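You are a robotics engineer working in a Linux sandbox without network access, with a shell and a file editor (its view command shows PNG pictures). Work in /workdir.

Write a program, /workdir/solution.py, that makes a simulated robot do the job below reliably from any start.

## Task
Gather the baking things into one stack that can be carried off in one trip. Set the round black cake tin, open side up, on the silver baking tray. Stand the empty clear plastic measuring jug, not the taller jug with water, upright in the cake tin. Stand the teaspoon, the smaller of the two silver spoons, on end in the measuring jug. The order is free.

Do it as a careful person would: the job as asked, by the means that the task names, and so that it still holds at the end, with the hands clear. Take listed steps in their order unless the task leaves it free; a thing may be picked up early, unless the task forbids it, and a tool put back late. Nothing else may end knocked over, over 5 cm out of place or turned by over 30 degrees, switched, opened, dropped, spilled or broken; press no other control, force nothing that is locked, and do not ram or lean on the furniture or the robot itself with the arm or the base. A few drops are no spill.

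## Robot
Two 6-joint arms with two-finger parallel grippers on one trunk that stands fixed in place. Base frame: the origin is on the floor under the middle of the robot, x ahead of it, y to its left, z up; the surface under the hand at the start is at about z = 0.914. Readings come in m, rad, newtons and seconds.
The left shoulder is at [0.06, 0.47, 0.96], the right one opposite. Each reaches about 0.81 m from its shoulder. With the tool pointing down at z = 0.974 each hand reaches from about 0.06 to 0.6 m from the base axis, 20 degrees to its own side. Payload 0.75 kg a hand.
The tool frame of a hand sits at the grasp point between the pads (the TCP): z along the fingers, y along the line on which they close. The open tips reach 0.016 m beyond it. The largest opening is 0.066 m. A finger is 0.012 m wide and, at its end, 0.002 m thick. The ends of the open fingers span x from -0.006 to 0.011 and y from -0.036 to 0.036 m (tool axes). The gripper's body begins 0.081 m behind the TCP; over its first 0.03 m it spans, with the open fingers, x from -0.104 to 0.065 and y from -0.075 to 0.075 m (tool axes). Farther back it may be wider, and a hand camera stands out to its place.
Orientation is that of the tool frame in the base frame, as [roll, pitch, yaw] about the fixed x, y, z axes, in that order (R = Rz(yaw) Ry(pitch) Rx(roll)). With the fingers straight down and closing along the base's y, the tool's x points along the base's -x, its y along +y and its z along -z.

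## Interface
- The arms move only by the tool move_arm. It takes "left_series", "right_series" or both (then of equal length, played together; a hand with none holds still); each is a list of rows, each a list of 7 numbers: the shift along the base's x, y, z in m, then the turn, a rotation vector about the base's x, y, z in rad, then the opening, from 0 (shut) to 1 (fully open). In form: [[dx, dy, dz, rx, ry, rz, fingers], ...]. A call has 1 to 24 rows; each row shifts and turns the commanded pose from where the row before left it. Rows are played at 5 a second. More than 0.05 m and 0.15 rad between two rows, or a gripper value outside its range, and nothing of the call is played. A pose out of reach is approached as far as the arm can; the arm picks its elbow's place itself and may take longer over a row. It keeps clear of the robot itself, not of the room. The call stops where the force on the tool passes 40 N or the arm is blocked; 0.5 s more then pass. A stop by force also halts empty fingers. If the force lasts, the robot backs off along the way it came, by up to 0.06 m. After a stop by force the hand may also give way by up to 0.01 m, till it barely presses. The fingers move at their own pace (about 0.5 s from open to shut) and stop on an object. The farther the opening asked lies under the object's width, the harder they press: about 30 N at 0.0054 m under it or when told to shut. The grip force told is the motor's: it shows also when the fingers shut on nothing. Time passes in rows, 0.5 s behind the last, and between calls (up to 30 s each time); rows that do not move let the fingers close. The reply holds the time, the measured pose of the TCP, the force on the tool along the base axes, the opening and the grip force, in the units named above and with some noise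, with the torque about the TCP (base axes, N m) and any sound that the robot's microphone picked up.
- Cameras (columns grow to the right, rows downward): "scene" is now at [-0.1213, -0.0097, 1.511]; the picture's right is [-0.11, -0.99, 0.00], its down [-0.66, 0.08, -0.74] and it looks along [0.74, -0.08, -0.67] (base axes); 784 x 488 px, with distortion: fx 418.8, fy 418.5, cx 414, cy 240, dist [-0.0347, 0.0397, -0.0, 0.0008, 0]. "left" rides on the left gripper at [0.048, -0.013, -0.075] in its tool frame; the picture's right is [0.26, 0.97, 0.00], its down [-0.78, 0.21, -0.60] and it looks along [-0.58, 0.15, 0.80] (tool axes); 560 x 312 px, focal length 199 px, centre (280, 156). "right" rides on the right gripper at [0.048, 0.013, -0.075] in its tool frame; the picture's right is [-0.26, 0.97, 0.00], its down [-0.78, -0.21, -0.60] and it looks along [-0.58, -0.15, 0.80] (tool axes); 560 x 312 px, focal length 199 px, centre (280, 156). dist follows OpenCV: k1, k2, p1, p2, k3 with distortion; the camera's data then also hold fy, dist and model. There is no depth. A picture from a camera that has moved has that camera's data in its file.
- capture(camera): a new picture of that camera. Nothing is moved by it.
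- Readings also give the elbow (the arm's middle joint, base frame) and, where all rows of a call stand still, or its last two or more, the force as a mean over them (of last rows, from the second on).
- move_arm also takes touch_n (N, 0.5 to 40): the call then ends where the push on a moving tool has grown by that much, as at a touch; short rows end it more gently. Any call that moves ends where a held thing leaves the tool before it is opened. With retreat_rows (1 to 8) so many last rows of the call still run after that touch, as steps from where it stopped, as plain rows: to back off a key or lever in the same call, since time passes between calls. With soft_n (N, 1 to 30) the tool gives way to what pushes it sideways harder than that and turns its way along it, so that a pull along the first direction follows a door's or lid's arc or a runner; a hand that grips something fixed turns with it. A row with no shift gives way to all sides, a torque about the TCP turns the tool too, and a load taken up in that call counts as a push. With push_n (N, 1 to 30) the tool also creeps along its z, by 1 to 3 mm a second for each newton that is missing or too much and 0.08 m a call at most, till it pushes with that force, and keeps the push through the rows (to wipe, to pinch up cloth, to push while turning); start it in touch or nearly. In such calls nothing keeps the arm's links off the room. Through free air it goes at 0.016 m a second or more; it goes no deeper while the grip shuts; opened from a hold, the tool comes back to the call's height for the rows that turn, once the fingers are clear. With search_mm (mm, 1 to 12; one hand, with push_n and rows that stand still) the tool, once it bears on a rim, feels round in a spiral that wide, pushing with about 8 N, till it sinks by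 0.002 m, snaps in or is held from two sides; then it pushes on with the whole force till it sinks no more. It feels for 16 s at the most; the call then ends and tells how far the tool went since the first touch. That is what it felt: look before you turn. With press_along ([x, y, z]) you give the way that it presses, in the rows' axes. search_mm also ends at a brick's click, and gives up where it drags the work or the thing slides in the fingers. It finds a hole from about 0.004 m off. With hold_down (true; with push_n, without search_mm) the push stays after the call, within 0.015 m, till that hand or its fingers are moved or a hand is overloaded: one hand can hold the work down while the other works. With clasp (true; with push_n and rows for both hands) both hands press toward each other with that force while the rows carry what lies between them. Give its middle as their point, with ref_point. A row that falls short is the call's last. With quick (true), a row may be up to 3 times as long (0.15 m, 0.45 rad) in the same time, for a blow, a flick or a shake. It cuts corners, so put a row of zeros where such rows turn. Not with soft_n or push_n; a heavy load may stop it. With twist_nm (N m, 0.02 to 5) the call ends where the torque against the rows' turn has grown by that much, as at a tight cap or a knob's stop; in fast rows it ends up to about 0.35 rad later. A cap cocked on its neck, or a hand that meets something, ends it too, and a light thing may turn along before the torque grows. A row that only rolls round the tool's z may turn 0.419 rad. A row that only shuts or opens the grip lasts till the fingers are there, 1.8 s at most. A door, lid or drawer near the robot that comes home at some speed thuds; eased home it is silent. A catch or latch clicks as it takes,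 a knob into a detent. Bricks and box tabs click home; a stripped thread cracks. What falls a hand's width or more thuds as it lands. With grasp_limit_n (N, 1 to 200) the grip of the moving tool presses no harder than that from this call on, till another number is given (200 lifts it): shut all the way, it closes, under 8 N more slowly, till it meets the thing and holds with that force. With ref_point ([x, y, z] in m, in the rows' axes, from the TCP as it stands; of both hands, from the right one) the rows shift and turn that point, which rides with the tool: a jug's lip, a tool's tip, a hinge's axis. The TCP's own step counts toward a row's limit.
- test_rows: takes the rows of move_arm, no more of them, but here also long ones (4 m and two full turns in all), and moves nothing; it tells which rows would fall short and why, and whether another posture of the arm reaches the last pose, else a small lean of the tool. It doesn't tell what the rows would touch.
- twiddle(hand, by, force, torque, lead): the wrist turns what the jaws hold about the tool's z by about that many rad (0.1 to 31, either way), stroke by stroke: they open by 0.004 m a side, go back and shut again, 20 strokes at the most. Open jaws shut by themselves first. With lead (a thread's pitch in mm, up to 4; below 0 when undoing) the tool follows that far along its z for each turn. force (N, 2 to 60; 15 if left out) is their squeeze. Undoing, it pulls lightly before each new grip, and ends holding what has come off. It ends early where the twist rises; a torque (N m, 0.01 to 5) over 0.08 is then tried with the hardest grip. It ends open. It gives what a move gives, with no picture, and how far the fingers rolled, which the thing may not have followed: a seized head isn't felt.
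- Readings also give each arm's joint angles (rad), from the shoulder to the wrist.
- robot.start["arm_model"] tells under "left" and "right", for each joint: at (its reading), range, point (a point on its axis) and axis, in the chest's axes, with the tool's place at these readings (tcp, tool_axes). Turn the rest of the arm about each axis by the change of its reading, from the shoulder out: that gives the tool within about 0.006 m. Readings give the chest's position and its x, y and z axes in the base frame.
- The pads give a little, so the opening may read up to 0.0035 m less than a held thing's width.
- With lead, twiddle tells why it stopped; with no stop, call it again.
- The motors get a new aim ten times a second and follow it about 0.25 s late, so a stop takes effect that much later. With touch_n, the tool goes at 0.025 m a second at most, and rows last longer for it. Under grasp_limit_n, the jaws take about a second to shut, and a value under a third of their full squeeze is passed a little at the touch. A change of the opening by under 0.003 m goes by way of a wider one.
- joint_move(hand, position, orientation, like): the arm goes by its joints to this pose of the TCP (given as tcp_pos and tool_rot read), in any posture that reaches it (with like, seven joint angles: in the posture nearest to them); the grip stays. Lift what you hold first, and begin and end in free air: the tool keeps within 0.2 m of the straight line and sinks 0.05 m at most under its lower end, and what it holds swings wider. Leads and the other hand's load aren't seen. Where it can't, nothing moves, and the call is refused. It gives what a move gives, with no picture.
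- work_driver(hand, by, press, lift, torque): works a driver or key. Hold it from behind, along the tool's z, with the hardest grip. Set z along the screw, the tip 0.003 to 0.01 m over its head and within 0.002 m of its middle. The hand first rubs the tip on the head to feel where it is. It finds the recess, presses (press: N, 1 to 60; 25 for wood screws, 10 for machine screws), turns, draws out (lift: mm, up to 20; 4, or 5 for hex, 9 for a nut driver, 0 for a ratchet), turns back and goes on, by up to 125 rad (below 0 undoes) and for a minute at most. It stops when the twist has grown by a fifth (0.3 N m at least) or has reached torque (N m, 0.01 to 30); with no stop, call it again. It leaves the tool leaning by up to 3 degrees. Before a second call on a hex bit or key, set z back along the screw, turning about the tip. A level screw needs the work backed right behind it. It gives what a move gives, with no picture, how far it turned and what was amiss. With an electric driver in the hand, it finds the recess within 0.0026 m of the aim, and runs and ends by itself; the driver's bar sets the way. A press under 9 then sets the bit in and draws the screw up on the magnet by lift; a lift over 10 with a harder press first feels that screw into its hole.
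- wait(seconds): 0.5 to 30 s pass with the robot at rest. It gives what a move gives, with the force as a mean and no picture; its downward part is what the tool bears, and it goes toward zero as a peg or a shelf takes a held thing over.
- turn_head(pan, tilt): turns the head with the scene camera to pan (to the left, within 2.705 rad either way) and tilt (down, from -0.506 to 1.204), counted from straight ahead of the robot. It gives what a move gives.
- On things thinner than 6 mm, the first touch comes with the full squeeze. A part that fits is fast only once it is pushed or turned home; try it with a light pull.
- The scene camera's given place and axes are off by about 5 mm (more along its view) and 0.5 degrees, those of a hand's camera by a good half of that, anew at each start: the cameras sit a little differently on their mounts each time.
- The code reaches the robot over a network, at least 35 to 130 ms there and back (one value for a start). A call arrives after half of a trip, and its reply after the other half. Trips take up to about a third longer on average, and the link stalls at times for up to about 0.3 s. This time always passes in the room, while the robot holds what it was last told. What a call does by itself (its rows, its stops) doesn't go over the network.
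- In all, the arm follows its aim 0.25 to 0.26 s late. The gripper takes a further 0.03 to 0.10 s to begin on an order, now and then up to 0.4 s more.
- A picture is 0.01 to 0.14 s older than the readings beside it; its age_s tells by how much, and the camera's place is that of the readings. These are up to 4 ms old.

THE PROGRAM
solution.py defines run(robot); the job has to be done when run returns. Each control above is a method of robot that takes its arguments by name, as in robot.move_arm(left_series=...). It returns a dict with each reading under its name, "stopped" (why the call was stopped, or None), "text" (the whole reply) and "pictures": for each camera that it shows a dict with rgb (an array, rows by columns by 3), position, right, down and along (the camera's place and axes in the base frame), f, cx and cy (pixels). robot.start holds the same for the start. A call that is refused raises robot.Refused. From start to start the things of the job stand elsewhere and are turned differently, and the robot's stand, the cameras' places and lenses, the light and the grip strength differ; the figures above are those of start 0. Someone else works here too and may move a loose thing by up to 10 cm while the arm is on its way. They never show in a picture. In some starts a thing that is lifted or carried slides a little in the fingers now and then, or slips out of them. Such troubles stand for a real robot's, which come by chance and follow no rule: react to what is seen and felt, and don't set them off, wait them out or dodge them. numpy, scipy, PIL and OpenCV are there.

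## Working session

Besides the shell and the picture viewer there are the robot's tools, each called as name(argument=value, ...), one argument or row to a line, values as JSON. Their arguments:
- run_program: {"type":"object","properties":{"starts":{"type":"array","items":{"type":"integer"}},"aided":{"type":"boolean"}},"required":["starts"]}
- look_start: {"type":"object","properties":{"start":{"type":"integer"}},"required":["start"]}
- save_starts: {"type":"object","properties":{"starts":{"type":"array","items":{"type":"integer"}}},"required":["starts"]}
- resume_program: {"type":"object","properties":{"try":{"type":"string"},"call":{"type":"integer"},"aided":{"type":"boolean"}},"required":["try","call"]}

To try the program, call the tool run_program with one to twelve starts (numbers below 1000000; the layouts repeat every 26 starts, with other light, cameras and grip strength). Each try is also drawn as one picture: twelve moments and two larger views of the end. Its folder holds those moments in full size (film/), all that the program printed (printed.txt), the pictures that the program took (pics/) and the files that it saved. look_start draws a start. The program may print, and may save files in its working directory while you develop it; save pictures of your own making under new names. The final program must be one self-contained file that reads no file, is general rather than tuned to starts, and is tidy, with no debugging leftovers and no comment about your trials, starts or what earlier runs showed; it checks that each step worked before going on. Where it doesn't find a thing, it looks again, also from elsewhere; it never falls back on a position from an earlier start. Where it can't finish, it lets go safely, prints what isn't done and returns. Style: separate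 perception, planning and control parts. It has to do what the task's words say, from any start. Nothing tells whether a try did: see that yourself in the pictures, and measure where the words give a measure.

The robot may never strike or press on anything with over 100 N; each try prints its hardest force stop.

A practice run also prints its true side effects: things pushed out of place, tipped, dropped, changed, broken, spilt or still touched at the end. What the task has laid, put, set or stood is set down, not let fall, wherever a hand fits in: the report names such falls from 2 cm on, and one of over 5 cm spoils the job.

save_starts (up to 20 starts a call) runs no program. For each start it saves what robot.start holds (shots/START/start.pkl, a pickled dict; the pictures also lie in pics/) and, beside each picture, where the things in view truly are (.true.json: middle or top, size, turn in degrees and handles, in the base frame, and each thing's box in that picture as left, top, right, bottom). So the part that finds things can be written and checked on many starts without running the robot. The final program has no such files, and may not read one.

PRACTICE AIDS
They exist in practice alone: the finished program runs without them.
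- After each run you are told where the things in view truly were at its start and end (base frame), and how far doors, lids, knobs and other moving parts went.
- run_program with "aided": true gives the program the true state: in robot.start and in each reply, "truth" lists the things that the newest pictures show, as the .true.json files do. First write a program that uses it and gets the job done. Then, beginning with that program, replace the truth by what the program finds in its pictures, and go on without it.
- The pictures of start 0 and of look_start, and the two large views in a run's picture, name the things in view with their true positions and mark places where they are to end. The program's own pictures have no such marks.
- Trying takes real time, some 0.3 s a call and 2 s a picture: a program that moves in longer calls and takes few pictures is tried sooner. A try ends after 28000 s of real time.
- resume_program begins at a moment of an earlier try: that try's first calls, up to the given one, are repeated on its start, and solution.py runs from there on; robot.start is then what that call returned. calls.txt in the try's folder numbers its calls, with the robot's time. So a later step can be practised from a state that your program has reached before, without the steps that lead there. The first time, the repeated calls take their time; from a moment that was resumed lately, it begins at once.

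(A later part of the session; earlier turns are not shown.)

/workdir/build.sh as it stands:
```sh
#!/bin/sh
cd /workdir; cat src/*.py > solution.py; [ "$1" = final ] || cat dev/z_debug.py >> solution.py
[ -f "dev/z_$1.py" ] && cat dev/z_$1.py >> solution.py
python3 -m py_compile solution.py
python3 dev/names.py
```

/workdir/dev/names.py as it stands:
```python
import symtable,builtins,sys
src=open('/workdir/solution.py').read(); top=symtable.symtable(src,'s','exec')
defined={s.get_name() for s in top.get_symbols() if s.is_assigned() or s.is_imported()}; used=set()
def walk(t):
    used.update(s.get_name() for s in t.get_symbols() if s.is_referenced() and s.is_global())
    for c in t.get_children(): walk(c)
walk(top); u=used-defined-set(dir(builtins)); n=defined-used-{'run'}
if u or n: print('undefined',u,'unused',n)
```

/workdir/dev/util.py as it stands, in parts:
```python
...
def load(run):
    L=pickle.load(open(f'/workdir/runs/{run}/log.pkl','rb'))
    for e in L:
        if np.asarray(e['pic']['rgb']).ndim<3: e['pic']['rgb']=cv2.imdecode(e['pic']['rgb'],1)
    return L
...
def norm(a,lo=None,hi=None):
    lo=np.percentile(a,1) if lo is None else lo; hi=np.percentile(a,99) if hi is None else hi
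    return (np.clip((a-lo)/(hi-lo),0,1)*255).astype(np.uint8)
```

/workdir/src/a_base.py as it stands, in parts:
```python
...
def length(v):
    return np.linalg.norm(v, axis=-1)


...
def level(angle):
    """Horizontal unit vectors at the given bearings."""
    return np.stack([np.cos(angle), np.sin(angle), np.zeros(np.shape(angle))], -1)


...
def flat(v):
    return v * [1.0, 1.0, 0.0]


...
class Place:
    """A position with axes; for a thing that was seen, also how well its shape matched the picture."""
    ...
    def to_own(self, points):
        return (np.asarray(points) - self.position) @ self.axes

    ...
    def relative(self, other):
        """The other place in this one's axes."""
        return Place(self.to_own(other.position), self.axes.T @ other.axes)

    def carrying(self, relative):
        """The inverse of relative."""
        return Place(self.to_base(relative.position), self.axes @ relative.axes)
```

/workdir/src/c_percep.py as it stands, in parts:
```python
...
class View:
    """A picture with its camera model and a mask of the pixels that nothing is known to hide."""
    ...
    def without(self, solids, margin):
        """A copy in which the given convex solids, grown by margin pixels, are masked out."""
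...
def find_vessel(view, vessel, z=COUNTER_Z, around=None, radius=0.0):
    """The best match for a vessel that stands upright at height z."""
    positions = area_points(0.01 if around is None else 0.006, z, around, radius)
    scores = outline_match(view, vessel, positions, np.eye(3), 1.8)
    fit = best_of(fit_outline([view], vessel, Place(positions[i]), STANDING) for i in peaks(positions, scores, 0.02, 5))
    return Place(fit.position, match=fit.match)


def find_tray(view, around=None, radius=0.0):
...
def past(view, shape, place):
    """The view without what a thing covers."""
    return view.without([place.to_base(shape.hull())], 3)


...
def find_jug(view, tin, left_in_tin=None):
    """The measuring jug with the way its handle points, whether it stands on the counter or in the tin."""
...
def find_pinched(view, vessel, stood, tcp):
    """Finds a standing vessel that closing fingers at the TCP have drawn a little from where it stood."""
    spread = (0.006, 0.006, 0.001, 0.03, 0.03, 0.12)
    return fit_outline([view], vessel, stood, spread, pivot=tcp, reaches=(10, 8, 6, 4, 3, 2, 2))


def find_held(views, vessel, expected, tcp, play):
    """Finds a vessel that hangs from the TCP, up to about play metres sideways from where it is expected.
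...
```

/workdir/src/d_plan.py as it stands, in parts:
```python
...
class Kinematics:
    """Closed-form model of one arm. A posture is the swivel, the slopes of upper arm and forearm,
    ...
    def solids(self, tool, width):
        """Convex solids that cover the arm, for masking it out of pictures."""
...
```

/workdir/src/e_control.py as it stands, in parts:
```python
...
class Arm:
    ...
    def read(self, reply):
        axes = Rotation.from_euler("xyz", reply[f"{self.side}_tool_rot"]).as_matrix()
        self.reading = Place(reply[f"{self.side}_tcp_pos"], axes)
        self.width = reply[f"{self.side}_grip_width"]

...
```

View /workdir/dev/v.png

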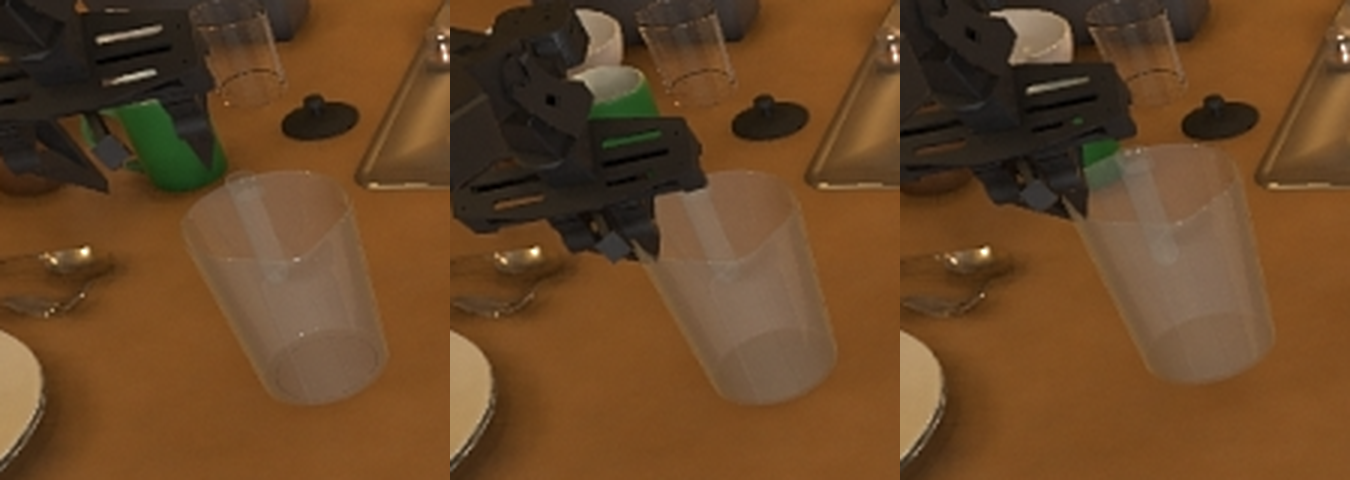

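resume_program(
  try="034_start1005",
  call=36,
  aided=true,
)

```text
start 1005: the program ran to its end; ended at 58 s after 1 calls; force stops 0; side effects: measuring jug is still touched; picture: runs/035_start1005/film.png
truly, at the start (base frame, m): cake tin middle [0.443, -0.305, 0.951], turned 104.0 degrees; baking tray middle [0.5, 0.05, 0.923], turned 0.0 degrees; measuring jug middle [0.601, 0.385, 0.986], turned 34.0 degrees; teaspoon middle [0.358, 0.302, 0.921], turned 128.0 degrees; measuring jug top [0.589, 0.377, 0.918], turned 34.0 degrees
truly, at the end (base frame, m): cake tin middle [0.464, 0.051, 0.955], turned 94.0 degrees; baking tray middle [0.5, 0.05, 0.923], turned 0.0 degrees; measuring jug middle [0.6, 0.388, 1.011], turned 34.0 degrees; teaspoon middle [0.358, 0.302, 0.921], turned 128.0 degrees; measuring jug top [0.586, 0.383, 0.943], turned 34.0 degrees; fork middle [0.67, 0.7, 0.925], turned -87.0 degrees; dinner plate middle [0.48, 0.695, 0.933], turned -73.0 degrees; dinner plate middle [0.48, 0.695, 0.926], turned -90.0 degrees; spoon middle [0.73, 0.7, 0.923], turned -92.0 degrees; mug middle [0.89, 0.62, 0.961], turned 110.0 degrees
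{'stopped': None, 'clock': 58.2, 'left_tcp_pos': [0.574, 0.4338, 1.081], 'left_tool_rot': [-3.049, 0.479, -2.831], 'left_contact_force': [-16.0, 2.6, -8.6], 'left_wrist_torque': [0.2, -0.25, 0.03], 'left_grip_width': 0.0049, 'left_gripper_force': 22.2, 'left_joint angles': [0.11, 0.223, 0.0, 1.286, -0.112, 1.159, 0.417], 'left_elbow': [0.1831, 0.4564, 1.2391]}
taken
[{'name': 'cake tin', 'centre': [0.464, 0.051, 0.955], 'size': [0.21, 0.207, 0.075], 'yaw': 94.0, 'tilt': 0, 'foot_top_z': [0.918, 0.993]}, {'name': 'measuring jug', 'centre': [0.6, 0.388, 1.011], 'size': [0.173, 0.12, 0.145], 'yaw': 34.0, 'tilt': 3, 'foot_top_z': [0.935, 1.087], 'handles': [[0.667, 0.433, 1.018]]}, {'name': 'measuring jug', 'top': [0.586, 0.383, 0.943], 'size': [0.072, 0.072], 'yaw': 34.0}]
```

resume_program(
  try="034_start1005",
  call=37,
  aided=true,
)

```text
start 1005: the program ran to its end; ended at 63 s after 1 calls; force stops 0; side effects: measuring jug tipped; measuring jug was dropped, not set down; picture: runs/036_start1005/film.png
truly, at the start (base frame, m): cake tin middle [0.443, -0.305, 0.951], turned 104.0 degrees; baking tray middle [0.5, 0.05, 0.923], turned 0.0 degrees; measuring jug middle [0.601, 0.385, 0.986], turned 34.0 degrees; teaspoon middle [0.358, 0.302, 0.921], turned 128.0 degrees; measuring jug top [0.589, 0.377, 0.918], turned 34.0 degrees
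truly, at the end (base frame, m): cake tin middle [0.464, 0.05, 0.955], turned 94.0 degrees; baking tray middle [0.5, 0.05, 0.923], turned 0.0 degrees; measuring jug middle [0.485, 0.045, 1.008], turned 39.0 degrees; teaspoon middle [0.358, 0.302, 0.921], turned 128.0 degrees; measuring jug top [0.451, 0.087, 0.963], turned 39.0 degrees
{'stopped': None, 'clock': 62.5, 'left_tcp_pos': [0.4451, 0.1129, 1.1942], 'left_tool_rot': [-2.932, 0.622, -3.079], 'left_contact_force': [-12.3, 16.8, -14.3], 'left_wrist_torque': [-0.21, -0.12, -0.17], 'left_grip_width': 0.0002, 'left_gripper_force': 17.3, 'left_joint angles': [0.876, 0.307, 0.0, 0.834, -0.347, 1.443, 0.817], 'left_elbow': [0.1531, 0.3574, 1.2281]}
clock: 62.5
left_tcp_pos: [0.4451, 0.1129, 1.1942]
left_tool_rot: [-2.932, 0.622, -3.079]
left_contact_force: [-12.3, 16.8, -14.3]
left_wrist_torque: [-0.21, -0.12, -0.17]
left_grip_width: 0.0002
left_gripper_force: 17.3
left_joint angles: [0.876, 0.307, 0.0, 0.834, -0.347, 1.443, 0.817]
left_elbow: [0.1531, 0.3574, 1.2281]
right_tcp_pos: [0.2442, -0.595, 1.2131]
right_tool_rot: [3.129, 0.143, 2.5
[{'name': 'cake tin', 'centre': [0.464, 0.05, 0.955], 'size': [0.21, 0.207, 0.075], 'yaw': 94.0, 'tilt': 0, 'foot_top_z': [0.918, 0.993]}, {'name': 'measuring jug', 'centre': [0.484, 0.045, 1.009], 'size': [0.173, 0.12, 0.145], 'yaw': 40.0, 'tilt': 53, 'foot_top_z': [0.893, 1.125], 'handles': [[0.544, 0.088, 1.04]]}]
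```

```bash
cd /workdir && cat > solution.py <<'E'
import numpy as np
from scipy.spatial.transform import Rotation as R
def show(r):
    j = [t for t in r['truth'] if t['name'] == 'measuring jug' and 'centre' in t][0]
    print(r['clock'], r['left_tcp_pos'], r['left_grip_width'], r['left_gripper_force'], j['centre'], j['tilt'], np.round(np.array(r['left_tcp_pos']) - j['centre'], 3), r['stopped'])
def run(robot):
    s = robot.start
    r = robot.capture(camera='scene'); show({**s, 'truth': r['truth']})
    if s['clock'] < 57.5:
        for i in range(5):
            show(robot.move_arm(left_series=[[0, 0, 0.009, 0, 0, 0, 0]]))
        return
    for i in range(3):
        show(robot.move_arm(left_series=[[0, 0, 0, 0, 0, 0, 0]]))
    d = (np.array([0.4451, 0.1129, 1.1942]) - s['left_tcp_pos']) / 16
    w = (R.from_euler('xyz', [-2.932, 0.622, -3.079]) * R.from_euler('xyz', s['left_tool_rot']).inv()).as_rotvec() / 16
    for i in range(8):
        e = d * [1, 1, 2 if i < 4 else 0]
        show(robot.move_arm(left_series=[[*e, *w, 0]] * 2))
E
```

```text
(no output)
```

resume_program(
  try="034_start1005",
  call=34,
  aided=true,
)

```text
start 1005: the program ran to its end; ended at 61 s after 6 calls; force stops 0; side effects: measuring jug is still touched; picture: runs/037_start1005/film.png
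truly, at the start (base frame, m): cake tin middle [0.443, -0.305, 0.951], turned 104.0 degrees; baking tray middle [0.5, 0.05, 0.923], turned 0.0 degrees; measuring jug middle [0.601, 0.385, 0.986], turned 34.0 degrees; teaspoon middle [0.358, 0.302, 0.921], turned 128.0 degrees; measuring jug top [0.589, 0.377, 0.918], turned 34.0 degrees
truly, at the end (base frame, m): cake tin middle [0.464, 0.051, 0.955], turned 94.0 degrees; baking tray middle [0.5, 0.05, 0.923], turned 0.0 degrees; measuring jug middle [0.604, 0.388, 1.019], turned 37.0 degrees; teaspoon middle [0.358, 0.302, 0.921], turned 128.0 degrees; measuring jug top [0.594, 0.38, 0.95], turned 37.0 degrees; fork middle [0.67, 0.7, 0.925], turned -87.0 degrees; dinner plate middle [0.48, 0.695, 0.933], turned -73.0 degrees; dinner plate middle [0.48, 0.695, 0.926], turned -90.0 degrees; spoon middle [0.73, 0.7, 0.923], turned -92.0 degrees; mug middle [0.89, 0.62, 0.961], turned 110.0 degrees
56.4 [0.5756, 0.4338, 1.0439] 0.0048 22.0 [0.6, 0.386, 0.987] 1 [-0.024  0.048  0.057] None
57.5 [0.5731, 0.4342, 1.0451] 0.0048 22.1 [0.598, 0.387, 0.988] 1 [-0.025  0.047  0.057] None
58.3 [0.5738, 0.4345, 1.0544] 0.0048 21.7 [0.598, 0.387, 0.997] 1 [-0.024  0.047  0.057] None
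59.1 [0.5737, 0.4344, 1.0617] 0.0048 22.0 [0.598, 0.387, 1.004] 1 [-0.024  0.047  0.058] None
59.9 [0.5744, 0.4342, 1.0723] 0.0112 0.7 [0.592, 0.403, 0.998] 17 [-0.018  0.031  0.074] None
60.7 [0.5741, 0.4342, 1.0815] 0.004 22.5 [0.604, 0.388, 1.019] 1 [-0.03   0.046  0.062] None
```

resume_program(
  try="034_start1005",
  call=36,
  aided=true,
)

```text
start 1005: the program ran to its end; ended at 69 s after 12 calls; force stops 0; side effects: measuring jug tipped; measuring jug was dropped, not set down; picture: runs/038_start1005/film.png
truly, at the start (base frame, m): cake tin middle [0.443, -0.305, 0.951], turned 104.0 degrees; baking tray middle [0.5, 0.05, 0.923], turned 0.0 degrees; measuring jug middle [0.601, 0.385, 0.986], turned 34.0 degrees; teaspoon middle [0.358, 0.302, 0.921], turned 128.0 degrees; measuring jug top [0.589, 0.377, 0.918], turned 34.0 degrees
truly, at the end (base frame, m): cake tin middle [0.465, 0.047, 0.955], turned 94.0 degrees; baking tray middle [0.5, 0.05, 0.923], turned 0.0 degrees; measuring jug middle [0.484, 0.046, 1.004], turned 11.0 degrees; teaspoon middle [0.358, 0.302, 0.921], turned 128.0 degrees; measuring jug top [0.467, 0.101, 0.965], turned 11.0 degrees
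58.2 [0.574, 0.4338, 1.081] 0.0049 22.2 [0.6, 0.388, 1.011] 3 [-0.026  0.046  0.07 ] None
59.2 [0.5741, 0.4339, 1.0811] 0.004 21.9 [0.6, 0.388, 1.011] 2 [-0.026  0.046  0.07 ] None
60.0 [0.5743, 0.4339, 1.0812] 0.004 22.5 [0.6, 0.388, 1.011] 2 [-0.026  0.046  0.07 ] None
60.8 [0.5744, 0.4339, 1.0813] 0.004 22.5 [0.6, 0.388, 1.012] 2 [-0.026  0.046  0.069] None
61.9 [0.5636, 0.3927, 1.0897] 0.0037 22.0 [0.587, 0.346, 1.019] 3 [-0.023  0.047  0.071] None
62.9 [0.5491, 0.3516, 1.1168] 0.0036 22.1 [0.572, 0.303, 1.047] 2 [-0.023  0.049  0.07 ] None
63.9 [0.5334, 0.3106, 1.1505] 0.0036 22.2 [0.556, 0.261, 1.081] 1 [-0.023  0.05   0.07 ] None
65.0 [0.5114, 0.272, 1.1934] 0.0036 21.6 [0.536, 0.22, 1.127] 3 [-0.025  0.052  0.066] None
66.0 [0.4945, 0.2319, 1.1951] 0.0036 21.5 [0.519, 0.179, 1.129] 5 [-0.025  0.053  0.066] None
67.0 [0.4779, 0.193, 1.1934] 0.0036 22.1 [0.501, 0.139, 1.128] 6 [-0.023  0.054  0.065] None
68.0 [0.4627, 0.1525, 1.194] 0.0111 2.1 [0.481, 0.127, 1.105] 24 [-0.018  0.025  0.089] None
69.2 [0.4578, 0.1282, 1.1879] 0.0001 17.2 [0.484, 0.046, 1.004] 58 [-0.026  0.082  0.184] stopped in row 2 (left hand): the held thing left the tool; the commanded pose is now the measured one
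```

```bash
cd /workdir && cat dev/t26.py; OMP_NUM_THREADS=1 python3 -m dev.t26 2>&1 | tail -50; cat dev/z_slide.py
```

```text
"""slides of vessels"""
from dev.util import *
from scipy.spatial.transform import Rotation
import os
n=0
for d in sorted(glob.glob('runs/0*')):
    if not os.path.exists(d+'/ev.pkl') or int(d[5:8])<int(sys.argv[1]): continue
    E=pickle.load(open(d+'/ev.pkl','rb')); cur=None
    for i,e in enumerate(E):
        T=e['truth']
        if not T or 'tin' not in T or 'jug' not in T: continue
        if 'pinch/set_opening' in e['tag']:
            k=min(('tin','jug'),key=lambda k:abs(np.linalg.norm(T[k][0][:2]-e['pos'][:2])-(.1 if k=='tin' else .06))+abs(e['pos'][2]-(.96 if k=='tin' else 1.04)))
            cur=(k,e['pos'][2]-T[k][0][2],[]); n+=1
        if cur:
            k=cur[0]
            if 'let_go' in e['tag']:
                if max(x[1] for x in cur[2])>22 or (k=='tin' and max(x[3] for x in cur[2])>4): print(d[5:],k,' '.join(f"{t}:{s:.0f}/t{ti}/w{w:.1f}" for t,s,ti,w in cur[2]))
                cur=None
            else:
                tag=(['oth']+[x for x in e['tag'].split('/') if x in('pinch','lift','transfer','set_down','put_back','sink')])[-1]
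                if e['w']<0.02: cur[2].append((tag[:3],(e['pos'][2]-T[k][0][2]-cur[1])*1e3,T[k][2],e['w']*1e3))
print(n)
Traceback (most recent call last):
  File "/workdir/dev/t26.py", line 7, in <module>
    if not os.path.exists(d+'/ev.pkl') or int(d[5:8])<int(sys.argv[1]): continue
                                                          ~~~~~~~~^^^
IndexError: list index out of range


import os
_rng = np.random.default_rng(int.from_bytes(os.urandom(4), 'little')); _slides = [1, 2]; _chk = Job.check_load; _cnt = [0]; _pinch = Job.pinch
def _p(self, *a): _cnt[0] = 0; return _pinch(self, *a)
Job.pinch = _p
def _slide(self, arm, views, play):
    if arm.load.shape is TIN and _slides and _cnt[0] == _slides[0]:
        _slides.pop(0); _note('FORCED SLIDE'); z0 = _truth['tin'][0][2]
        for lim in (14, 11, 9, 7, 6, 5, 4, 3, 2, 1.5, 1):
            arm.play([np.zeros(6)], grasp_limit_n=lim)
            if _truth['tin'][0][2] < z0 - 0.03: break
        arm.play([np.zeros(6)], grasp_limit_n=200); views = [self.scene()]
        if not arm.holding: raise Setback('forced out')
    _cnt[0] += 1
    return _chk(self, arm, views, play)
Job.check_load = _slide
def _stop(self): self.steps_done = 3
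Job.stand_spoon = _stop
```

```bash
cd /workdir && cat > dev/t32.py <<'E'
"""slides of vessels, in tool axes"""
from dev.util import *
from scipy.spatial.transform import Rotation
import os
n={'tin':0,'jug':0}; first={'tin':[],'jug':[]}
for d in sorted(glob.glob('runs/0*')):
    if not os.path.exists(d+'/ev.pkl') or 'FORCED' in open(d+'/out.txt').read(): continue
    E=pickle.load(open(d+'/ev.pkl','rb')); cur=None
    for i,e in enumerate(E):
        T=e['truth']
        if not T or 'tin' not in T or 'jug' not in T: continue
        if 'pinch/set_opening' in e['tag']:
            k=min(('tin','jug'),key=lambda k:abs(np.linalg.norm(T[k][0][:2]-e['pos'][:2])-(.1 if k=='tin' else .06))+abs(e['pos'][2]-(.96 if k=='tin' else 1.04)))
            cur=(k,e['pos'][2]-T[k][0][2],[],e['side']); n[k]+=1
        if cur and e['side']==cur[3]:
            k=cur[0]
            if 'let_go' in e['tag']:
                s=np.array([x[1] for x in cur[2]])
                if len(s)>1: first[k].append(round(s[1]))
                if len(s)>1 and np.diff(s).max()>(9 if k=='jug' else 16): print(d[5:],k,' '.join(f"{t}:{s:.0f}/t{ti}/w{w:.1f}" for t,s,ti,w in cur[2][:6]))
                cur=None
            else:
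                tag=(['oth']+[x for x in e['tag'].split('/') if x in('pinch','lift','carry','transfer','set_down','put_back','sink')])[-1]
                if e['w']<0.02: cur[2].append((tag[:3],(e['pos'][2]-T[k][0][2]-cur[1])*1e3,T[k][2],e['w']*1e3))
print(n); print({k:sorted(v) for k,v in first.items()})
E
OMP_NUM_THREADS=1 python3 -m dev.t32
```

```text
010_start2 jug pin:0/t2/w4.6 lif:1/t2/w4.6 tra:15/t7/w4.2 set:12/t3/w4.0 set:10/t2/w4.0 set:10/t2/w3.8
011_start2 jug pin:0/t1/w4.3 lif:12/t2/w3.9 tra:20/t6/w3.8 set:21/t7/w3.7 set:21/t6/w3.7 set:17/t2/w3.7
015_start15 jug pin:0/t2/w7.7 lif:-0/t1/w7.7 tra:118/t0/w0.0
015_start20 jug pin:0/t2/w9.0 lif:-1/t2/w9.0 tra:10/t4/w8.9 set:13/t2/w8.9 set:14/t1/w8.9 sin:15/t1/w8.9
017_start17 tin pin:0/t0/w2.7 lif:25/t0/w6.2 lif:35/t5/w5.1 put:38/t7/w4.9 put:34/t4/w4.8 sin:30/t2/w4.8
018_start20 jug pin:0/t3/w9.1 lif:-0/t3/w9.1 tra:12/t5/w9.1 set:15/t1/w9.1 set:15/t1/w9.1 sin:16/t1/w9.1
018_start29 tin pin:0/t1/w4.2 lif:1/t3/w4.2 lif:52/t0/w0.0
018_start48 tin pin:0/t0/w2.9 lif:9/t6/w3.2 lif:40/t0/w8.5 put:46/t4/w5.0 sin:40/t0/w6.0 sin:40/t0/w5.7
018_start48 jug pin:0/t1/w8.6 lif:0/t1/w8.6 tra:-12/t19/w8.6 set:-1/t2/w8.6 set:-1/t1/w8.6 sin:-2/t2/w8.6
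019_start48 tin pin:0/t0/w2.7 lif:11/t7/w3.3 lif:10/t6/w3.3 tra:66/t7/w4.9 set:57/t0/w4.7 sin:57/t0/w4.7
020_start65 jug pin:0/t2/w7.2 lif:0/t1/w7.1 tra:137/t0/w0.3
020_start65 jug pin:0/t2/w3.5 lif:-1/t2/w3.5 tra:-11/t15/w3.1 set:0/t1/w3.1 set:1/t2/w3.1 sin:0/t0/w3.3
020_start74 jug pin:0/t2/w8.7 lif:-0/t2/w8.7 tra:-20/t24/w8.7 set:-1/t3/w8.7 set:0/t1/w8.7 sin:-1/t1/w8.7
022_start71 jug pin:0/t2/w3.1 lif:-0/t3/w3.1 tra:9/t4/w3.0 set:9/t0/w2.8 set:12/t1/w2.8 sin:10/t0/w2.8
022_start73 tin pin:0/t0/w3.9 lif:30/t0/w10.0 lif:36/t4/w6.6 put:36/t5/w6.3 sin:29/t1/w6.6 sin:28/t0/w6.6
022_start76 jug pin:0/t2/w9.1 lif:-0/t1/w9.0 tra:-20/t21/w9.0 set:-8/t2/w9.0 set:-9/t1/w9.0 sin:-9/t1/w9.0
022_start81 tin pin:0/t2/w4.4 lif:1/t3/w4.4 lif:-0/t1/w4.4 tra:111/t3/w0.3
022_start81 jug pin:0/t5/w5.3 lif:15/t8/w6.3 tra:8/t15/w2.7 set:6/t9/w2.7 set:11/t1/w2.7 set:12/t2/w2.7
024_start74 jug pin:0/t4/w8.7 lif:0/t3/w8.6 tra:-16/t23/w8.6 set:2/t3/w8.6 set:2/t1/w8.6 sin:1/t1/w8.6
027_start211 jug pin:0/t4/w3.2 lif:0/t4/w3.2 tra:-5/t12/w3.2 set:4/t1/w3.2 set:3/t1/w3.2 sin:3/t1/w3.2
027_start221 jug pin:0/t2/w7.6 lif:0/t1/w7.6 tra:-11/t27/w3.0 set:-5/t20/w2.9 set:-10/t11/w2.9 set:0/t1/w2.9
027_start222 jug pin:0/t2/w4.0 lif:-0/t2/w4.0 tra:4/t4/w3.8 set:6/t2/w3.8 set:15/t4/w2.5 set:12/t1/w2.5
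029_start238 tin pin:0/t0/w3.5 lif:1/t3/w3.5 lif:0/t0/w3.5 tra:-17/t13/w3.8 set:-0/t1/w3.8 set:1/t2/w3.8
029_start244 tin pin:0/t1/w3.0 lif:1/t3/w3.0 lif:-1/t1/w3.0 tra:78/t31/w5.3 set:54/t21/w5.9 set:41/t4/w7.1
029_start244 tin pin:0/t0/w2.8 lif:29/t3/w5.8 put:34/t5/w6.6 sin:25/t1/w5.6 sin:24/t0/w5.6 sin:24/t0/w5.6
029_start245 tin pin:0/t1/w3.6 lif:1/t2/w3.6 lif:1/t2/w3.6 lif:0/t1/w3.6 tra:-11/t11/w3.4 set:7/t1/w3.0
029_start245 jug pin:0/t3/w4.4 lif:14/t7/w4.2 tra:5/t11/w3.7 set:10/t1/w3.7 set:12/t2/w3.7 sin:9/t0/w3.7
029_start247 jug pin:0/t4/w5.5 lif:4/t3/w4.5 lif:4/t3/w4.5 tra:-12/t16/w4.4 set:1/t1/w4.4 set:1/t1/w4.4
031_start250 tin pin:0/t0/w3.1 car:2/t3/w2.8 car:50/t0/w0.1
031_start253 jug pin:0/t7/w3.6 car:0/t6/w3.6 car:11/t7/w3.6 set:13/t1/w3.6 set:15/t2/w3.6 sin:13/t1/w3.6
031_start254 jug pin:0/t1/w9.2 car:17/t7/w6.9 car:14/t9/w4.3 set:15/t5/w4.3 set:16/t4/w4.2 set:15/t5/w4.2
031_start256 jug pin:0/t2/w8.6 car:-1/t2/w8.5 car:-12/t20/w8.5 set:1/t2/w8.5 set:1/t2/w8.5 sin:-1/t3/w8.4
031_start258 jug pin:0/t1/w9.3 car:-0/t1/w9.3 car:0/t1/w9.3 car:-21/t21/w9.3 set:-9/t0/w9.3 set:-10/t1/w9.3
031_start259 jug pin:0/t3/w7.3 car:20/t9/w6.7 car:0/t13/w4.1 set:5/t8/w4.1 set:11/t1/w4.1 set:12/t2/w4.1
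032_start265 jug pin:0/t4/w3.3 car:0/t4/w3.5 car:-7/t11/w3.5 set:6/t6/w2.4 set:6/t1/w2.4 sin:6/t0/w2.4
032_start268 tin pin:0/t1/w5.2 car:0/t1/w4.4 car:-1/t3/w4.4 car:1/t1/w4.4 car:-16/t13/w4.4 set:1/t1/w4.4
033_start274 jug pin:0/t2/w9.7 car:-0/t2/w9.7 car:-6/t13/w9.6 set:6/t1/w9.7 set:5/t0/w9.6 sin:5/t0/w9.6
033_start279 jug pin:0/t6/w3.2 car:-1/t6/w3.2 car:12/t7/w3.2 set:11/t6/w3.2 set:14/t2/w3.2 set:14/t1/w3.2
033_start282 jug pin:0/t1/w9.3 car:0/t2/w9.3 car:-13/t18/w9.3 set:-3/t3/w9.3 set:-2/t1/w9.3 sin:-3/t2/w9.3
033_start283 jug pin:0/t6/w7.0 car:1/t12/w3.8 car:-5/t15/w3.8 set:5/t2/w3.8 set:5/t1/w3.7 sin:5/t1/w3.7
033_start284 jug pin:0/t0/w9.1 car:0/t1/w9.1 car:-19/t19/w9.1 set:-9/t1/w9.1 set:-9/t1/w9.1 sin:-10/t1/w9.1
{'tin': 154, 'jug': 131}
{'tin': [-1, -1, -1, -1, -1, -1, -1, -1, -1, -1, -1, -1, -1, 0, 0, 0, 0, 0, 0, 0, 0, 0, 0, 0, 0, 0, 0, 0, 0, 0, 0, 0, 0, 0, 0, 0, 0, 0, 0, 0, 0, 1, 1, 1, 1, 1, 1, 1, 1, 1, 1, 1, 1, 1, 1, 1, 1, 1, 1, 1, 1, 1, 1, 1, 1, 1, 1, 1, 1, 1, 1, 1, 1, 2, 2, 2, 2, 2, 2, 2, 2, 2, 2, 2, 2, 2, 3, 3, 3, 4, 4, 4, 4, 4, 4, 4, 4, 4, 4, 4, 5, 5, 5, 5, 5, 5, 5, 5, 5, 6, 6, 7, 7, 7, 7, 7, 8, 8, 8, 9, 9, 9, 9, 9, 9, 9, 10, 11, 11, 12, 25, 29, 30], 'jug': [-3, -2, -2, -1, -1, -1, -1, -1, -1, -1, -1, -1, -1, -1, -1, -1, -1, 0, 0, 0, 0, 0, 0, 0, 0, 0, 0, 0, 0, 0, 0, 0, 0, 0, 0, 0, 0, 0, 0, 0, 0, 0, 0, 0, 0, 0, 0, 0, 0, 0, 0, 0, 0, 0, 0, 0, 0, 0, 0, 0, 0, 0, 0, 0, 0, 0, 0, 0, 0, 0, 0, 0, 0, 0, 0, 0, 0, 0, 0, 0, 0, 1, 1, 1, 1, 1, 1, 1, 1, 1, 1, 1, 1, 1, 1, 1, 1, 1, 1, 1, 1, 1, 1, 1, 1, 1, 1, 1, 1, 1, 2, 2, 2, 2, 2, 2, 2, 2, 3, 3, 3, 3, 3, 4, 4, 12, 14, 15, 17, 20]}
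```

```bash
cd /workdir && ./build.sh final && cat dev/util.py && cat dev/t30.py | head -60
```

```text
import cv2,numpy as np,pickle,glob,sys,json
def source():
    G={}
    exec(compile(''.join(open(f).read() for f in sorted(glob.glob('/workdir/src/*.py'))),'sol','exec'),G); return G
def sheet(ims,cols,path='dev/v.png',size=None):
    if size: ims=[cv2.resize(i,size,interpolation=cv2.INTER_AREA if size[0]<i.shape[1] else cv2.INTER_CUBIC) for i in ims]
    ims=[np.dstack([i]*3) if i.ndim==2 else i for i in ims]
    while len(ims)%cols: ims.append(np.zeros_like(ims[0]))
    g=np.vstack([np.hstack(ims[i:i+cols]) for i in range(0,len(ims),cols)])
    cv2.imwrite(path,g[:,:,::-1] if g.ndim==3 else g)
def lab(im,t):
    im=np.ascontiguousarray(im).copy(); cv2.putText(im,str(t),(4,16),0,0.55,(255,255,0),1,cv2.LINE_AA); return im
def up(im,k): return cv2.resize(im,None,fx=k,fy=k,interpolation=cv2.INTER_CUBIC)
def dots(im,px,k,col=(0,255,0),r=1):
    for p in px:
        if np.abs(p).max()<3000: cv2.circle(im,tuple(int(v) for v in np.round((p+0.5)*k-0.5)),r,col,-1)
    return im
def draw(G,view,shape,place,im=None,col=(0,255,0),k=2):
    if im is None: im=up(view.rgb,k)
    _,px,n,seen,us=G['outline_samples'](view,shape,place.position[None],place.axes,60)[:5]
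    dots(im,px[seen&~us],k,(255,0,0)); return dots(im,px[us],k,col)
def load(run):
    L=pickle.load(open(f'/workdir/runs/{run}/log.pkl','rb'))
    for e in L:
        if np.asarray(e['pic']['rgb']).ndim<3: e['pic']['rgb']=cv2.imdecode(e['pic']['rgb'],1)
    return L
def crop(im,c,w,h):
    x=int(np.clip(c[0]-w/2,0,im.shape[1]-w)); y=int(np.clip(c[1]-h/2,0,im.shape[0]-h)); return im[y:y+h,x:x+w]
def norm(a,lo=None,hi=None):
    lo=np.percentile(a,1) if lo is None else lo; hi=np.percentile(a,99) if hi is None else hi
    return (np.clip((a-lo)/(hi-lo),0,1)*255).astype(np.uint8)
"""regression fingerprint"""
from dev.t18 import *
def fp(r):
    if isinstance(r,Place): return fp([r.position,r.axes,r.match])
    if isinstance(r,(list,tuple)): return round(sum((i+1)*fp(x) for i,x in enumerate(r)),6)
    return 0 if r is None else float(np.sum(np.ravel(r)*np.arange(1,np.size(r)+1)))
SH={'cake tin':TIN,'baking tray':TRAY,'measuring jug':JUG}
L=load('031_start254'); st=pickle.load(open('shots/0/start.pkl','rb')); kin=Kinematics(st,'left'); kr=Kinematics(st,'right')
T=lambda i:{SH[n]:Place(*p) for n,p in L[i]['things'].items()}
v,b,a,z=(View(L[i]['pic']) for i in (0,24,29,48)); t0,th=T(1),T(30); h,tool=hv(L[1]); sp=Place([.342,.314,.914],about(2,-.05)); h2,_=hv(L[22])
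grip=plan_spoon_grip(kin,sp,th); held=sp.carrying(grip).relative(sp); fallen=find_fallen_teaspoon(b,th,a,th,sp.position,.3,()); tr=plan_transfer(kr,TIN,plan_tin_places(t0[TRAY],kin.shoulder),t0)
for f in ("find_vessel(v,TIN)","find_tray(v)","find_again(v,TIN,t0[TIN].shifted([.03,0,0]))","find_again(v,TRAY,t0[TRAY].shifted([.03,0,0]))","find_jug(v,t0[TIN])","find_jug(b,th[TIN],th[JUG])","find_from_hand(h,TIN,t0[TIN],tool.position)","find_pinched(v,TIN,t0[TIN],t0[TIN].position+[.1,0,.05])",
          "find_held([v],TIN,t0[TIN],t0[TIN].position+[.1,0,.05],.01)","find_teaspoon(v,None,0,OTHER_CUTLERY,[sp.position])","fallen","find_teaspoon_handle(h2,sp)",
          "find_hanging_teaspoon(a,b,sp,SPOON_GRIP)","spoon_evidence(b,z,th[JUG])","spoon_evidence(b,a,th[JUG])","plan_bare_spot(kin,th[TRAY],v)","grip","plan_insertion(kin,held,th)","plan_cramped_grip(kin,fallen,th)","plan_laying(kin,grip,sp.position,th)",
          "plan_turning_up(kin,held,plan_insertion(kin,held,th).inside,sp.position)","tr","plan_transfer(kin,JUG,plan_jug_places(th[TIN],kin.shoulder),{**th,JUG:t0[JUG]})","plan_carry(kr,TIN,t0[TIN],t0[TIN].carrying(tr.grip),tr,{TRAY:t0[TRAY]})",
          "plan_look(kin,sp.position,.2,1.,.2,th,np.zeros((0,3)))","plan_travel(kin,plan_rest(kin),sp.carrying(grip),th,np.zeros((0,3)))","plan_search(kin)","list(gripper_points(.03))"):
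    print(f[:40],fp(eval(f)))
```

```bash
cd /workdir && head -20 dev/t18.py; grep -n 'PIC' runs/033_start279/out.txt | head -20 | cut -c1-100
```

```text
from dev.util import *
G=source(); globals().update(G)
import re
def hv(e):
    pos,ax,se,te,w=e['arms'][e['cam']]; rd=Place(pos,ax); tool=Place(pos-se,ax@te.T)
    v=View(e['pic']); c=tool.carrying(rd.relative(Place(v.position,v.axes))); v.position,v.axes=c.position,c.axes
    return v.without([tool.to_base(finger_corners(s,w)) for s in(-1,1)],8),tool
if __name__=='__main__':
    L=load(sys.argv[1]); ims=[]; x,y,yaw=eval(sys.argv[3]); exp=Place([x,y,.914],about(2,np.radians(yaw))); B=[]
    for i in eval(sys.argv[2]):
        v,tool=hv(L[i]); S=Silhouettes(v,exp.position,0.06,least_share=.35); f=find_teaspoon_handle(v,exp); print(S.scale,f.position,f.match,v.position)
        p,w,_=TEASPOON.pattern(.002,.0005); p=p[np.abs(w-.5)<.45]
        im=up(v.rgb,2); dots(im,v.project(exp.to_base(p)),2,(0,0,255)); dots(im,v.project(f.to_base(p)),2,(0,255,0))
        ims.append(im[:400,300:860]); B.append(up(norm(S.image*(.4+.6*S.usable),0,1),2)[:400,300:860])
    sheet(ims+B,len(ims))
4:4 PIC 0 scene next_step/survey/scene 
11:6 PIC 1 right sight/hand_view/look 
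14:8 PIC 2 scene pinch/check_unmoved/scene 
18:11 PIC 3 scene transfer/pinch/scene 
22:14 PIC 4 scene transfer/carry/scene 
25:16 PIC 5 scene transfer/carry/scene 
28:18 PIC 6 scene transfer/set_down/scene 
32:20 PIC 7 scene transfer/set_down/scene 
43:29 PIC 8 scene next_step/survey/scene 
50:31 PIC 9 left sight/hand_view/look 
53:33 PIC 10 scene pinch/check_unmoved/scene jug[518,300,986 y180 t0 f914]
64:42 PIC 11 scene next_step/survey/scene 
71:44 PIC 12 left sight/hand_view/look 
74:46 PIC 13 scene pinch/check_unmoved/scene 
78:49 PIC 14 scene transfer/pinch/scene 
81:51 PIC 15 scene transfer/carry/scene 
86:54 PIC 16 scene transfer/set_down/scene 
88:55 PIC 17 right sight/hand_view/look 
93:57 PIC 18 scene transfer/set_down/scene jug[460,64,1091 y-162 t6 f1009] jb[479,64,1024]
95:58 PIC 19 right sight/hand_view/look 
```

```bash
cd /workdir && cat > dev/t33.py <<'E'
"""slide of the jug at the lift: camera against truth"""
from dev.t18 import *
import os
from multiprocessing import Pool
st=pickle.load(open('shots/0/start.pkl','rb')); K={s:Kinematics(st,s) for s in('left','right')}
def tool(e,s):
    pos,ax,se,te,w=e['arms'][s]; return Place(pos-se,ax@te.T),w
def view(e,err):
    v=View(e['pic']); v.position-=err
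    return v.without([x for s in K for x in K[s].solids(*tool(e,s))],5)
def one(d):
    o=[]
    if not os.path.exists(d+'/log.pkl'): return o
    L=load(d[5:]); err=None
    for i,e in enumerate(L[:-1]):
        if e['tag'].endswith('pinch/scene') and e['arms']['left'][4]<.02 and e['arms']['left'][0][2]>1.0 and L[i+1]['arms']['left'][4]<.02 and L[i+1]['cam']=='scene':
            if err is None:
                v=view(L[0],0); err=(find_tray(past(v,TIN,find_vessel(v,TIN))).position[2]-COUNTER_Z)*UP
            f=L[i+1]; t0,w0=tool(e,'left'); t1,w1=tool(f,'left'); src=Place(*e['things']['measuring jug'])
            g=find_pinched(view(e,err),JUG,src,t0.position); exp=t1.carrying(t0.relative(g)); h=find_held([view(f,err)],JUG,exp,t1.position,.002)
            true=(t1.position-t0.position)[2]-(f['truth']['jug'][0]-e['truth']['jug'][0])[2]
            o.append((d[5:],true*1e3,(h.to_own(t1.position)[2]-exp.to_own(t1.position)[2])*1e3,(exp.position-h.position)[2]*1e3,np.degrees(exp.relative(h).tilt),(JUG.height-h.to_own(t1.position)[2])*1e3,(w1-w0)*1e3,(f['truth']['jug'][0][2]-.9865)*1e3,h.match))
    return o
if __name__=='__main__':
    R=sum(Pool(os.cpu_count()).map(one,sorted(glob.glob('runs/0[23]*'))),[])
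    pickle.dump(R,open('dev/t33.pkl','wb')); R.sort(key=lambda r:-r[3]); print(len(R)); print('true along drop tilt depth dw height match')
    for r in R[:18]+R[-4:]: print(r[0],*np.round(r[1:],1))
    A=np.array([r[1:] for r in R if r[1]<6]); print(A.mean(0).round(1),A.std(0).round(1),A.min(0).round(1),A.max(0).round(1),sep='\n')
E
OMP_NUM_THREADS=1 python3 -m dev.t33
```

```text
98
true along drop tilt depth dw height match
023_start82 19.9 12.5 15.4 3.0 13.4 -3.0 21.5 0.9
023_start80 14.1 7.9 12.5 5.1 16.6 0.0 31.5 0.9
030_start244 9.3 9.1 9.1 0.1 12.1 0.0 28.5 0.8
029_start245 10.6 3.9 5.5 7.7 19.1 -0.2 23.5 0.9
031_start259 15.0 2.7 4.1 9.5 22.0 -0.6 26.5 0.9
028_start226 2.9 0.2 2.7 3.5 20.5 -0.1 34.5 0.9
023_start82 3.1 -0.6 1.8 4.3 27.5 -1.6 44.5 0.8
029_start241 -0.7 2.9 1.7 1.0 21.6 0.0 42.5 0.8
027_start214 2.9 0.7 1.7 1.9 22.3 -0.6 37.5 0.8
029_start247 4.0 -1.1 1.5 4.1 24.9 -1.0 38.5 0.8
032_start268 3.4 -0.6 1.5 3.4 25.5 -1.2 38.5 0.9
029_start236 -0.3 2.0 1.4 0.5 18.6 0.0 42.5 0.8
023_start84 1.8 -0.1 1.3 1.9 24.8 0.1 38.5 0.9
028_start228 4.0 -1.1 1.0 3.9 23.7 -1.8 36.5 0.7
024_start88 -0.0 0.7 1.0 0.4 25.0 0.0 39.5 0.8
032_start264 2.5 -0.3 0.7 1.3 24.9 -0.5 37.5 0.8
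029_start238 2.0 0.2 0.7 0.8 21.5 -0.1 35.5 0.9
028_start235 0.7 -0.0 0.5 0.5 24.3 0.0 36.5 0.9
031_start257 0.4 -2.7 -3.7 5.1 21.4 -3.3 38.5 0.8
022_start81 4.4 -1.4 -3.9 3.9 27.6 1.0 43.5 0.9
033_start283 0.7 -3.8 -7.1 9.3 29.5 -3.2 47.5 0.9
031_start254 9.5 -8.1 -8.0 4.8 30.2 -2.3 26.5 0.7
[ 0.6 -0.4 -0.4  1.2 23.9 -0.2 40.4  0.8]
[1.2 1.1 1.3 1.4 2.1 0.6 4.5 0.1]
[-1.3 -4.3 -7.1  0.1 18.5 -3.3 31.5  0.6]
[ 4.4  2.9  2.7  9.3 29.5  1.  55.5  0.9]
```

```bash
cd /workdir && sed -e "s/JUG/TIN/g; s/\['left'\]\[4\]<.02 and e\['arms'\]\['left'\]\[0\]\[2\]>1.0/['right'][4]<.02/; s/L\[i+1\]\['arms'\]\['left'\]/L[i+1]['arms']['right']/; s/tool(e,'left')/tool(e,'right')/; s/tool(f,'left')/tool(f,'right')/; s/measuring jug/cake tin/; s/'jug'/'tin'/g; s/.9865/.951/; s/t33.pkl/t34.pkl/; s/R\[:18\]/R[:8]/; s/-r\[3\]/-r[2]/" dev/t33.py > dev/t34.py && OMP_NUM_THREADS=1 python3 -m dev.t34
grep -h '= find_jug' runs/02[7-9]*/out.txt runs/03[1-3]*/out.txt | python3 -c "
import sys,re
a=[];b=[]
for l in sys.stdin:
    m=re.search(r'<(-?\d+),(-?\d+),(\d+) .* m(-?[\d.]+)>',l); (a if int(m[3])>918 else b).append(float(m[4]))
print('in tin',len(a),sorted(a)[:40]); print('counter',len(b),sorted(b)[:30])"
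cat > dev/t35.py <<'E'
from dev.t18 import *
from PIL import Image
d='runs/034_start1005/pics/'
tin=None
for f in sorted(glob.glob(d+'*.png')):
    n=int(f.split('/')[-1][:3])
    if not (48<=n<=66 or 87<=n<=112): continue
    p=json.load(open(f[:-4]+'.json')); p['rgb']=np.array(Image.open(f).convert('RGB')); v=View(p)
    tin=tin or find_vessel(v,TIN,COUNTER_Z+.004); j=find_jug(v,tin); print(f[-14:],j.position.round(3),round(j.match,2))
E
OMP_NUM_THREADS=1 python3 -m dev.t35
```

```text
106
true along drop tilt depth dw height match
023_start80 38.0 29.9 36.6 4.0 -1.0 2.3 7.0 0.9
022_start73 36.2 28.0 34.3 3.7 1.8 2.7 7.0 1.0
023_start80 35.2 26.0 32.4 4.0 5.1 1.0 9.0 1.0
028_start231 36.5 25.9 35.5 6.2 5.8 1.7 8.0 1.0
030_start244 32.6 22.4 30.2 5.5 6.2 1.2 11.0 1.0
033_start280 2.2 7.2 8.1 1.4 24.3 0.0 42.0 1.0
023_start82 5.8 6.0 7.2 1.7 23.6 -0.4 39.0 1.0
029_start241 8.3 6.0 11.1 3.4 24.7 0.4 35.0 1.0
032_start261 1.6 -0.8 0.7 1.3 31.4 -0.5 40.0 1.0
028_start235 6.9 -1.1 6.3 4.8 32.8 -0.3 34.0 1.0
031_start251 0.3 -2.0 -1.4 0.5 34.7 -0.1 33.0 1.0
032_start268 -0.7 -2.3 -3.2 3.8 33.5 -0.8 41.0 1.0
[ 1.1  2.1  2.1  1.5 27.9 -0.  40.8  1. ]
[1.9 1.7 2.5 0.9 2.4 0.3 5.1 0. ]
[-1.4 -2.3 -3.2  0.5 20.7 -1.  25.   1. ]
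[ 5.8  7.2 10.   5.6 34.7  0.8 49.   1. ]
in tin 172 [0.22, 0.22, 0.25, 0.52, 0.53, 0.54, 0.54, 0.54, 0.54, 0.54, 0.54, 0.55, 0.55, 0.55, 0.55, 0.55, 0.55, 0.55, 0.56, 0.56, 0.56, 0.57, 0.57, 0.6, 0.6, 0.6, 0.61, 0.61, 0.61, 0.61, 0.62, 0.63, 0.63, 0.63, 0.63, 0.64, 0.64, 0.64, 0.64, 0.64]
counter 159 [0.4, 0.41, 0.42, 0.42, 0.42, 0.43, 0.43, 0.43, 0.43, 0.43, 0.44, 0.44, 0.44, 0.69, 0.7, 0.7, 0.71, 0.73, 0.73, 0.74, 0.75, 0.76, 0.76, 0.76, 0.76, 0.77, 0.77, 0.78, 0.78, 0.78]
/048_scene.png [0.443 0.079 0.922] 0.31
/050_scene.png [0.447 0.068 0.922] 0.34
/052_scene.png [0.44  0.078 0.922] 0.36
s/055_left.png [0.495 0.04  0.922] 0.27
s/057_left.png [0.319 0.221 0.914] 0.33
s/061_left.png [0.391 0.169 0.914] 0.2
s/066_left.png [0.414 0.044 0.922] 0.0
/087_scene.png [0.466 0.085 0.922] 0.29
/089_scene.png [0.45  0.081 0.922] 0.31
/091_scene.png [0.438 0.077 0.922] 0.29
/093_scene.png [0.442 0.078 0.922] 0.28
s/095_left.png [0.729 0.044 0.914] 0.31
s/099_left.png [0.461 0.071 0.922] 0.17
/102_right.png [0.776 0.092 0.914] 0.25
/106_right.png [0.467 0.012 0.922] 0.29
/108_scene.png [0.885 0.63  0.914] 0.5
/110_scene.png [0.483 0.089 0.922] 0.27
/112_scene.png [0.447 0.08  0.922] 0.28
```

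```bash
cd /workdir && grep -H '= find_jug' runs/0[23]*/out.txt | python3 -c "
import sys,re,collections
c=collections.OrderedDict()
for l in sys.stdin:
    m=re.search(r'<(-?\d+),(-?\d+),(\d+) .* m(-?[\d.]+)>',l)
    if float(m[4])<0.52 or (int(m[3])<918 and float(m[4])<.69): c.setdefault(l.split('/')[1],[]).append(m[0])
for k,v in c.items(): print(k,len(v),v[:3])"; grep -h -m3 '^start\|SETBACK' runs/027_start212/out.txt | cut -c1-200; grep -n 'find_jug\|GOOD_MATCH' dev/t*.py | head
```

```text
029_start244 16 ['<848,685,914 y-32 t0 m0.42>', '<848,685,914 y-32 t0 m0.43>', '<558,388,922 y-4 t0 m0.22>']
start {'tin': ('437,-299,951', -148.0), 'tray': ('479,65,923', 177.0), 'jug': ('652,338,986', 18.0), 'spoon': ('366,328,921', -44.0), 'jb': ('638,333,918', 18.0)}
SETBACK the teaspoon is not under the fingers
dev/t15.py:11:    return last('find_teaspoon '),{TIN:last('find_vessel'),TRAY:last('find_tray'),JUG:last('find_jug')}
dev/t29.py:15:    for f in ("find_vessel(v,TIN)","find_tray(v)","find_again(v,TIN,tin)","find_jug(v,tin)","find_from_hand(v,TIN,tin,tin.position+[.1,0,.2])","find_pinched(v,TIN,tin,tin.position+[.1,0,.05])",
dev/t30.py:12:for f in ("find_vessel(v,TIN)","find_tray(v)","find_again(v,TIN,t0[TIN].shifted([.03,0,0]))","find_again(v,TRAY,t0[TRAY].shifted([.03,0,0]))","find_jug(v,t0[TIN])","find_jug(b,th[TIN],th[JUG])","find_from_hand(h,TIN,t0[TIN],tool.position)","find_pinched(v,TIN,t0[TIN],t0[TIN].position+[.1,0,.05])",
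dev/t35.py:9:    tin=tin or find_vessel(v,TIN,COUNTER_Z+.004); j=find_jug(v,tin); print(f[-14:],j.position.round(3),round(j.match,2))
```

```bash
cd /workdir && cat > dev/t36.py <<'E'
"""jug matches in overviews"""
from dev.t33 import *
def one(d):
    o=[]
    if not os.path.exists(d+'/log.pkl'): return o
    L=load(d[5:]); err=None
    for i,e in enumerate(L):
        if 'survey' in e.get('tag','') and e['cam']=='scene' and 'arms' in e and len(e['arms']['left'])==5 and 'jb' in e['truth']:
            if err is None:
                v=view(e,0); err=(find_tray(past(v,TIN,find_vessel(v,TIN))).position[2]-COUNTER_Z)*UP
            v=view(e,err); T=e['truth']; tin=find_vessel(v,TIN,T['tin'][0][2]-.037,T['tin'][0],.03); j=find_jug(v,tin)
            true=T['jug'][0]-.0145*level(np.radians(T['jug'][1]))
            o.append((round(j.match,2),d[5:],i,j.position[2]>.918,round(length(flat(j.position-true))*1e3)))
    return o
if __name__=='__main__':
    R=sorted(sum(Pool(os.cpu_count()).map(one,sorted(glob.glob('runs/0[123]*')),1),[])); print(len(R))
    print('in tin',[r[:3] for r in R if r[3] and r[4]<25][:12]); print('counter',[r[:3] for r in R if not r[3] and r[4]<25][:8]); print('false',[r for r in R if r[4]>=25][::-1][:20])
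E
time OMP_NUM_THREADS=1 python3 -m dev.t36
```

```text
789
in tin [(np.float64(0.46), '015_start20', 24), (np.float64(0.46), '015_start24', 23), (np.float64(0.46), '018_start50', 24), (np.float64(0.48), '015_start20', 19), (np.float64(0.49), '015_start20', 16), (np.float64(0.5), '014_start24', 40), (np.float64(0.51), '018_start20', 16), (np.float64(0.52), '018_start20', 22), (np.float64(0.52), '033_start280', 20), (np.float64(0.53), '031_start254', 48), (np.float64(0.53), '033_start280', 27), (np.float64(0.54), '028_start228', 28)]
counter [(np.float64(0.69), '029_start244', 8), (np.float64(0.69), '029_start244', 13), (np.float64(0.7), '031_start259', 8), (np.float64(0.71), '031_start259', 0), (np.float64(0.72), '015_start15', 0), (np.float64(0.72), '016_start23', 0), (np.float64(0.72), '018_start23', 0), (np.float64(0.72), '018_start23', 3)]
false [(np.float64(0.45), '029_start244', 31, np.False_, 367), (np.float64(0.44), '029_start244', 41, np.False_, 366), (np.float64(0.44), '029_start244', 34, np.False_, 366), (np.float64(0.44), '029_start244', 27, np.False_, 216), (np.float64(0.44), '029_start244', 24, np.False_, 210), (np.float64(0.43), '029_start244', 37, np.False_, 367), (np.float64(0.43), '029_start244', 28, np.False_, 366), (np.float64(0.43), '029_start244', 25, np.False_, 210), (np.float64(0.43), '029_start244', 21, np.False_, 210), (np.float64(0.42), '029_start244', 45, np.False_, 367), (np.float64(0.42), '029_start244', 38, np.False_, 366), (np.float64(0.42), '029_start244', 23, np.False_, 366), (np.float64(0.42), '029_start244', 20, np.False_, 211), (np.float64(0.41), '029_start244', 44, np.False_, 367), (np.float64(0.24), '029_start244', 26, np.True_, 312), (np.float64(0.22), '029_start244', 22, np.True_, 210)]
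real	8m48.227s
user	16m35.857s
sys	0m45.764s
```

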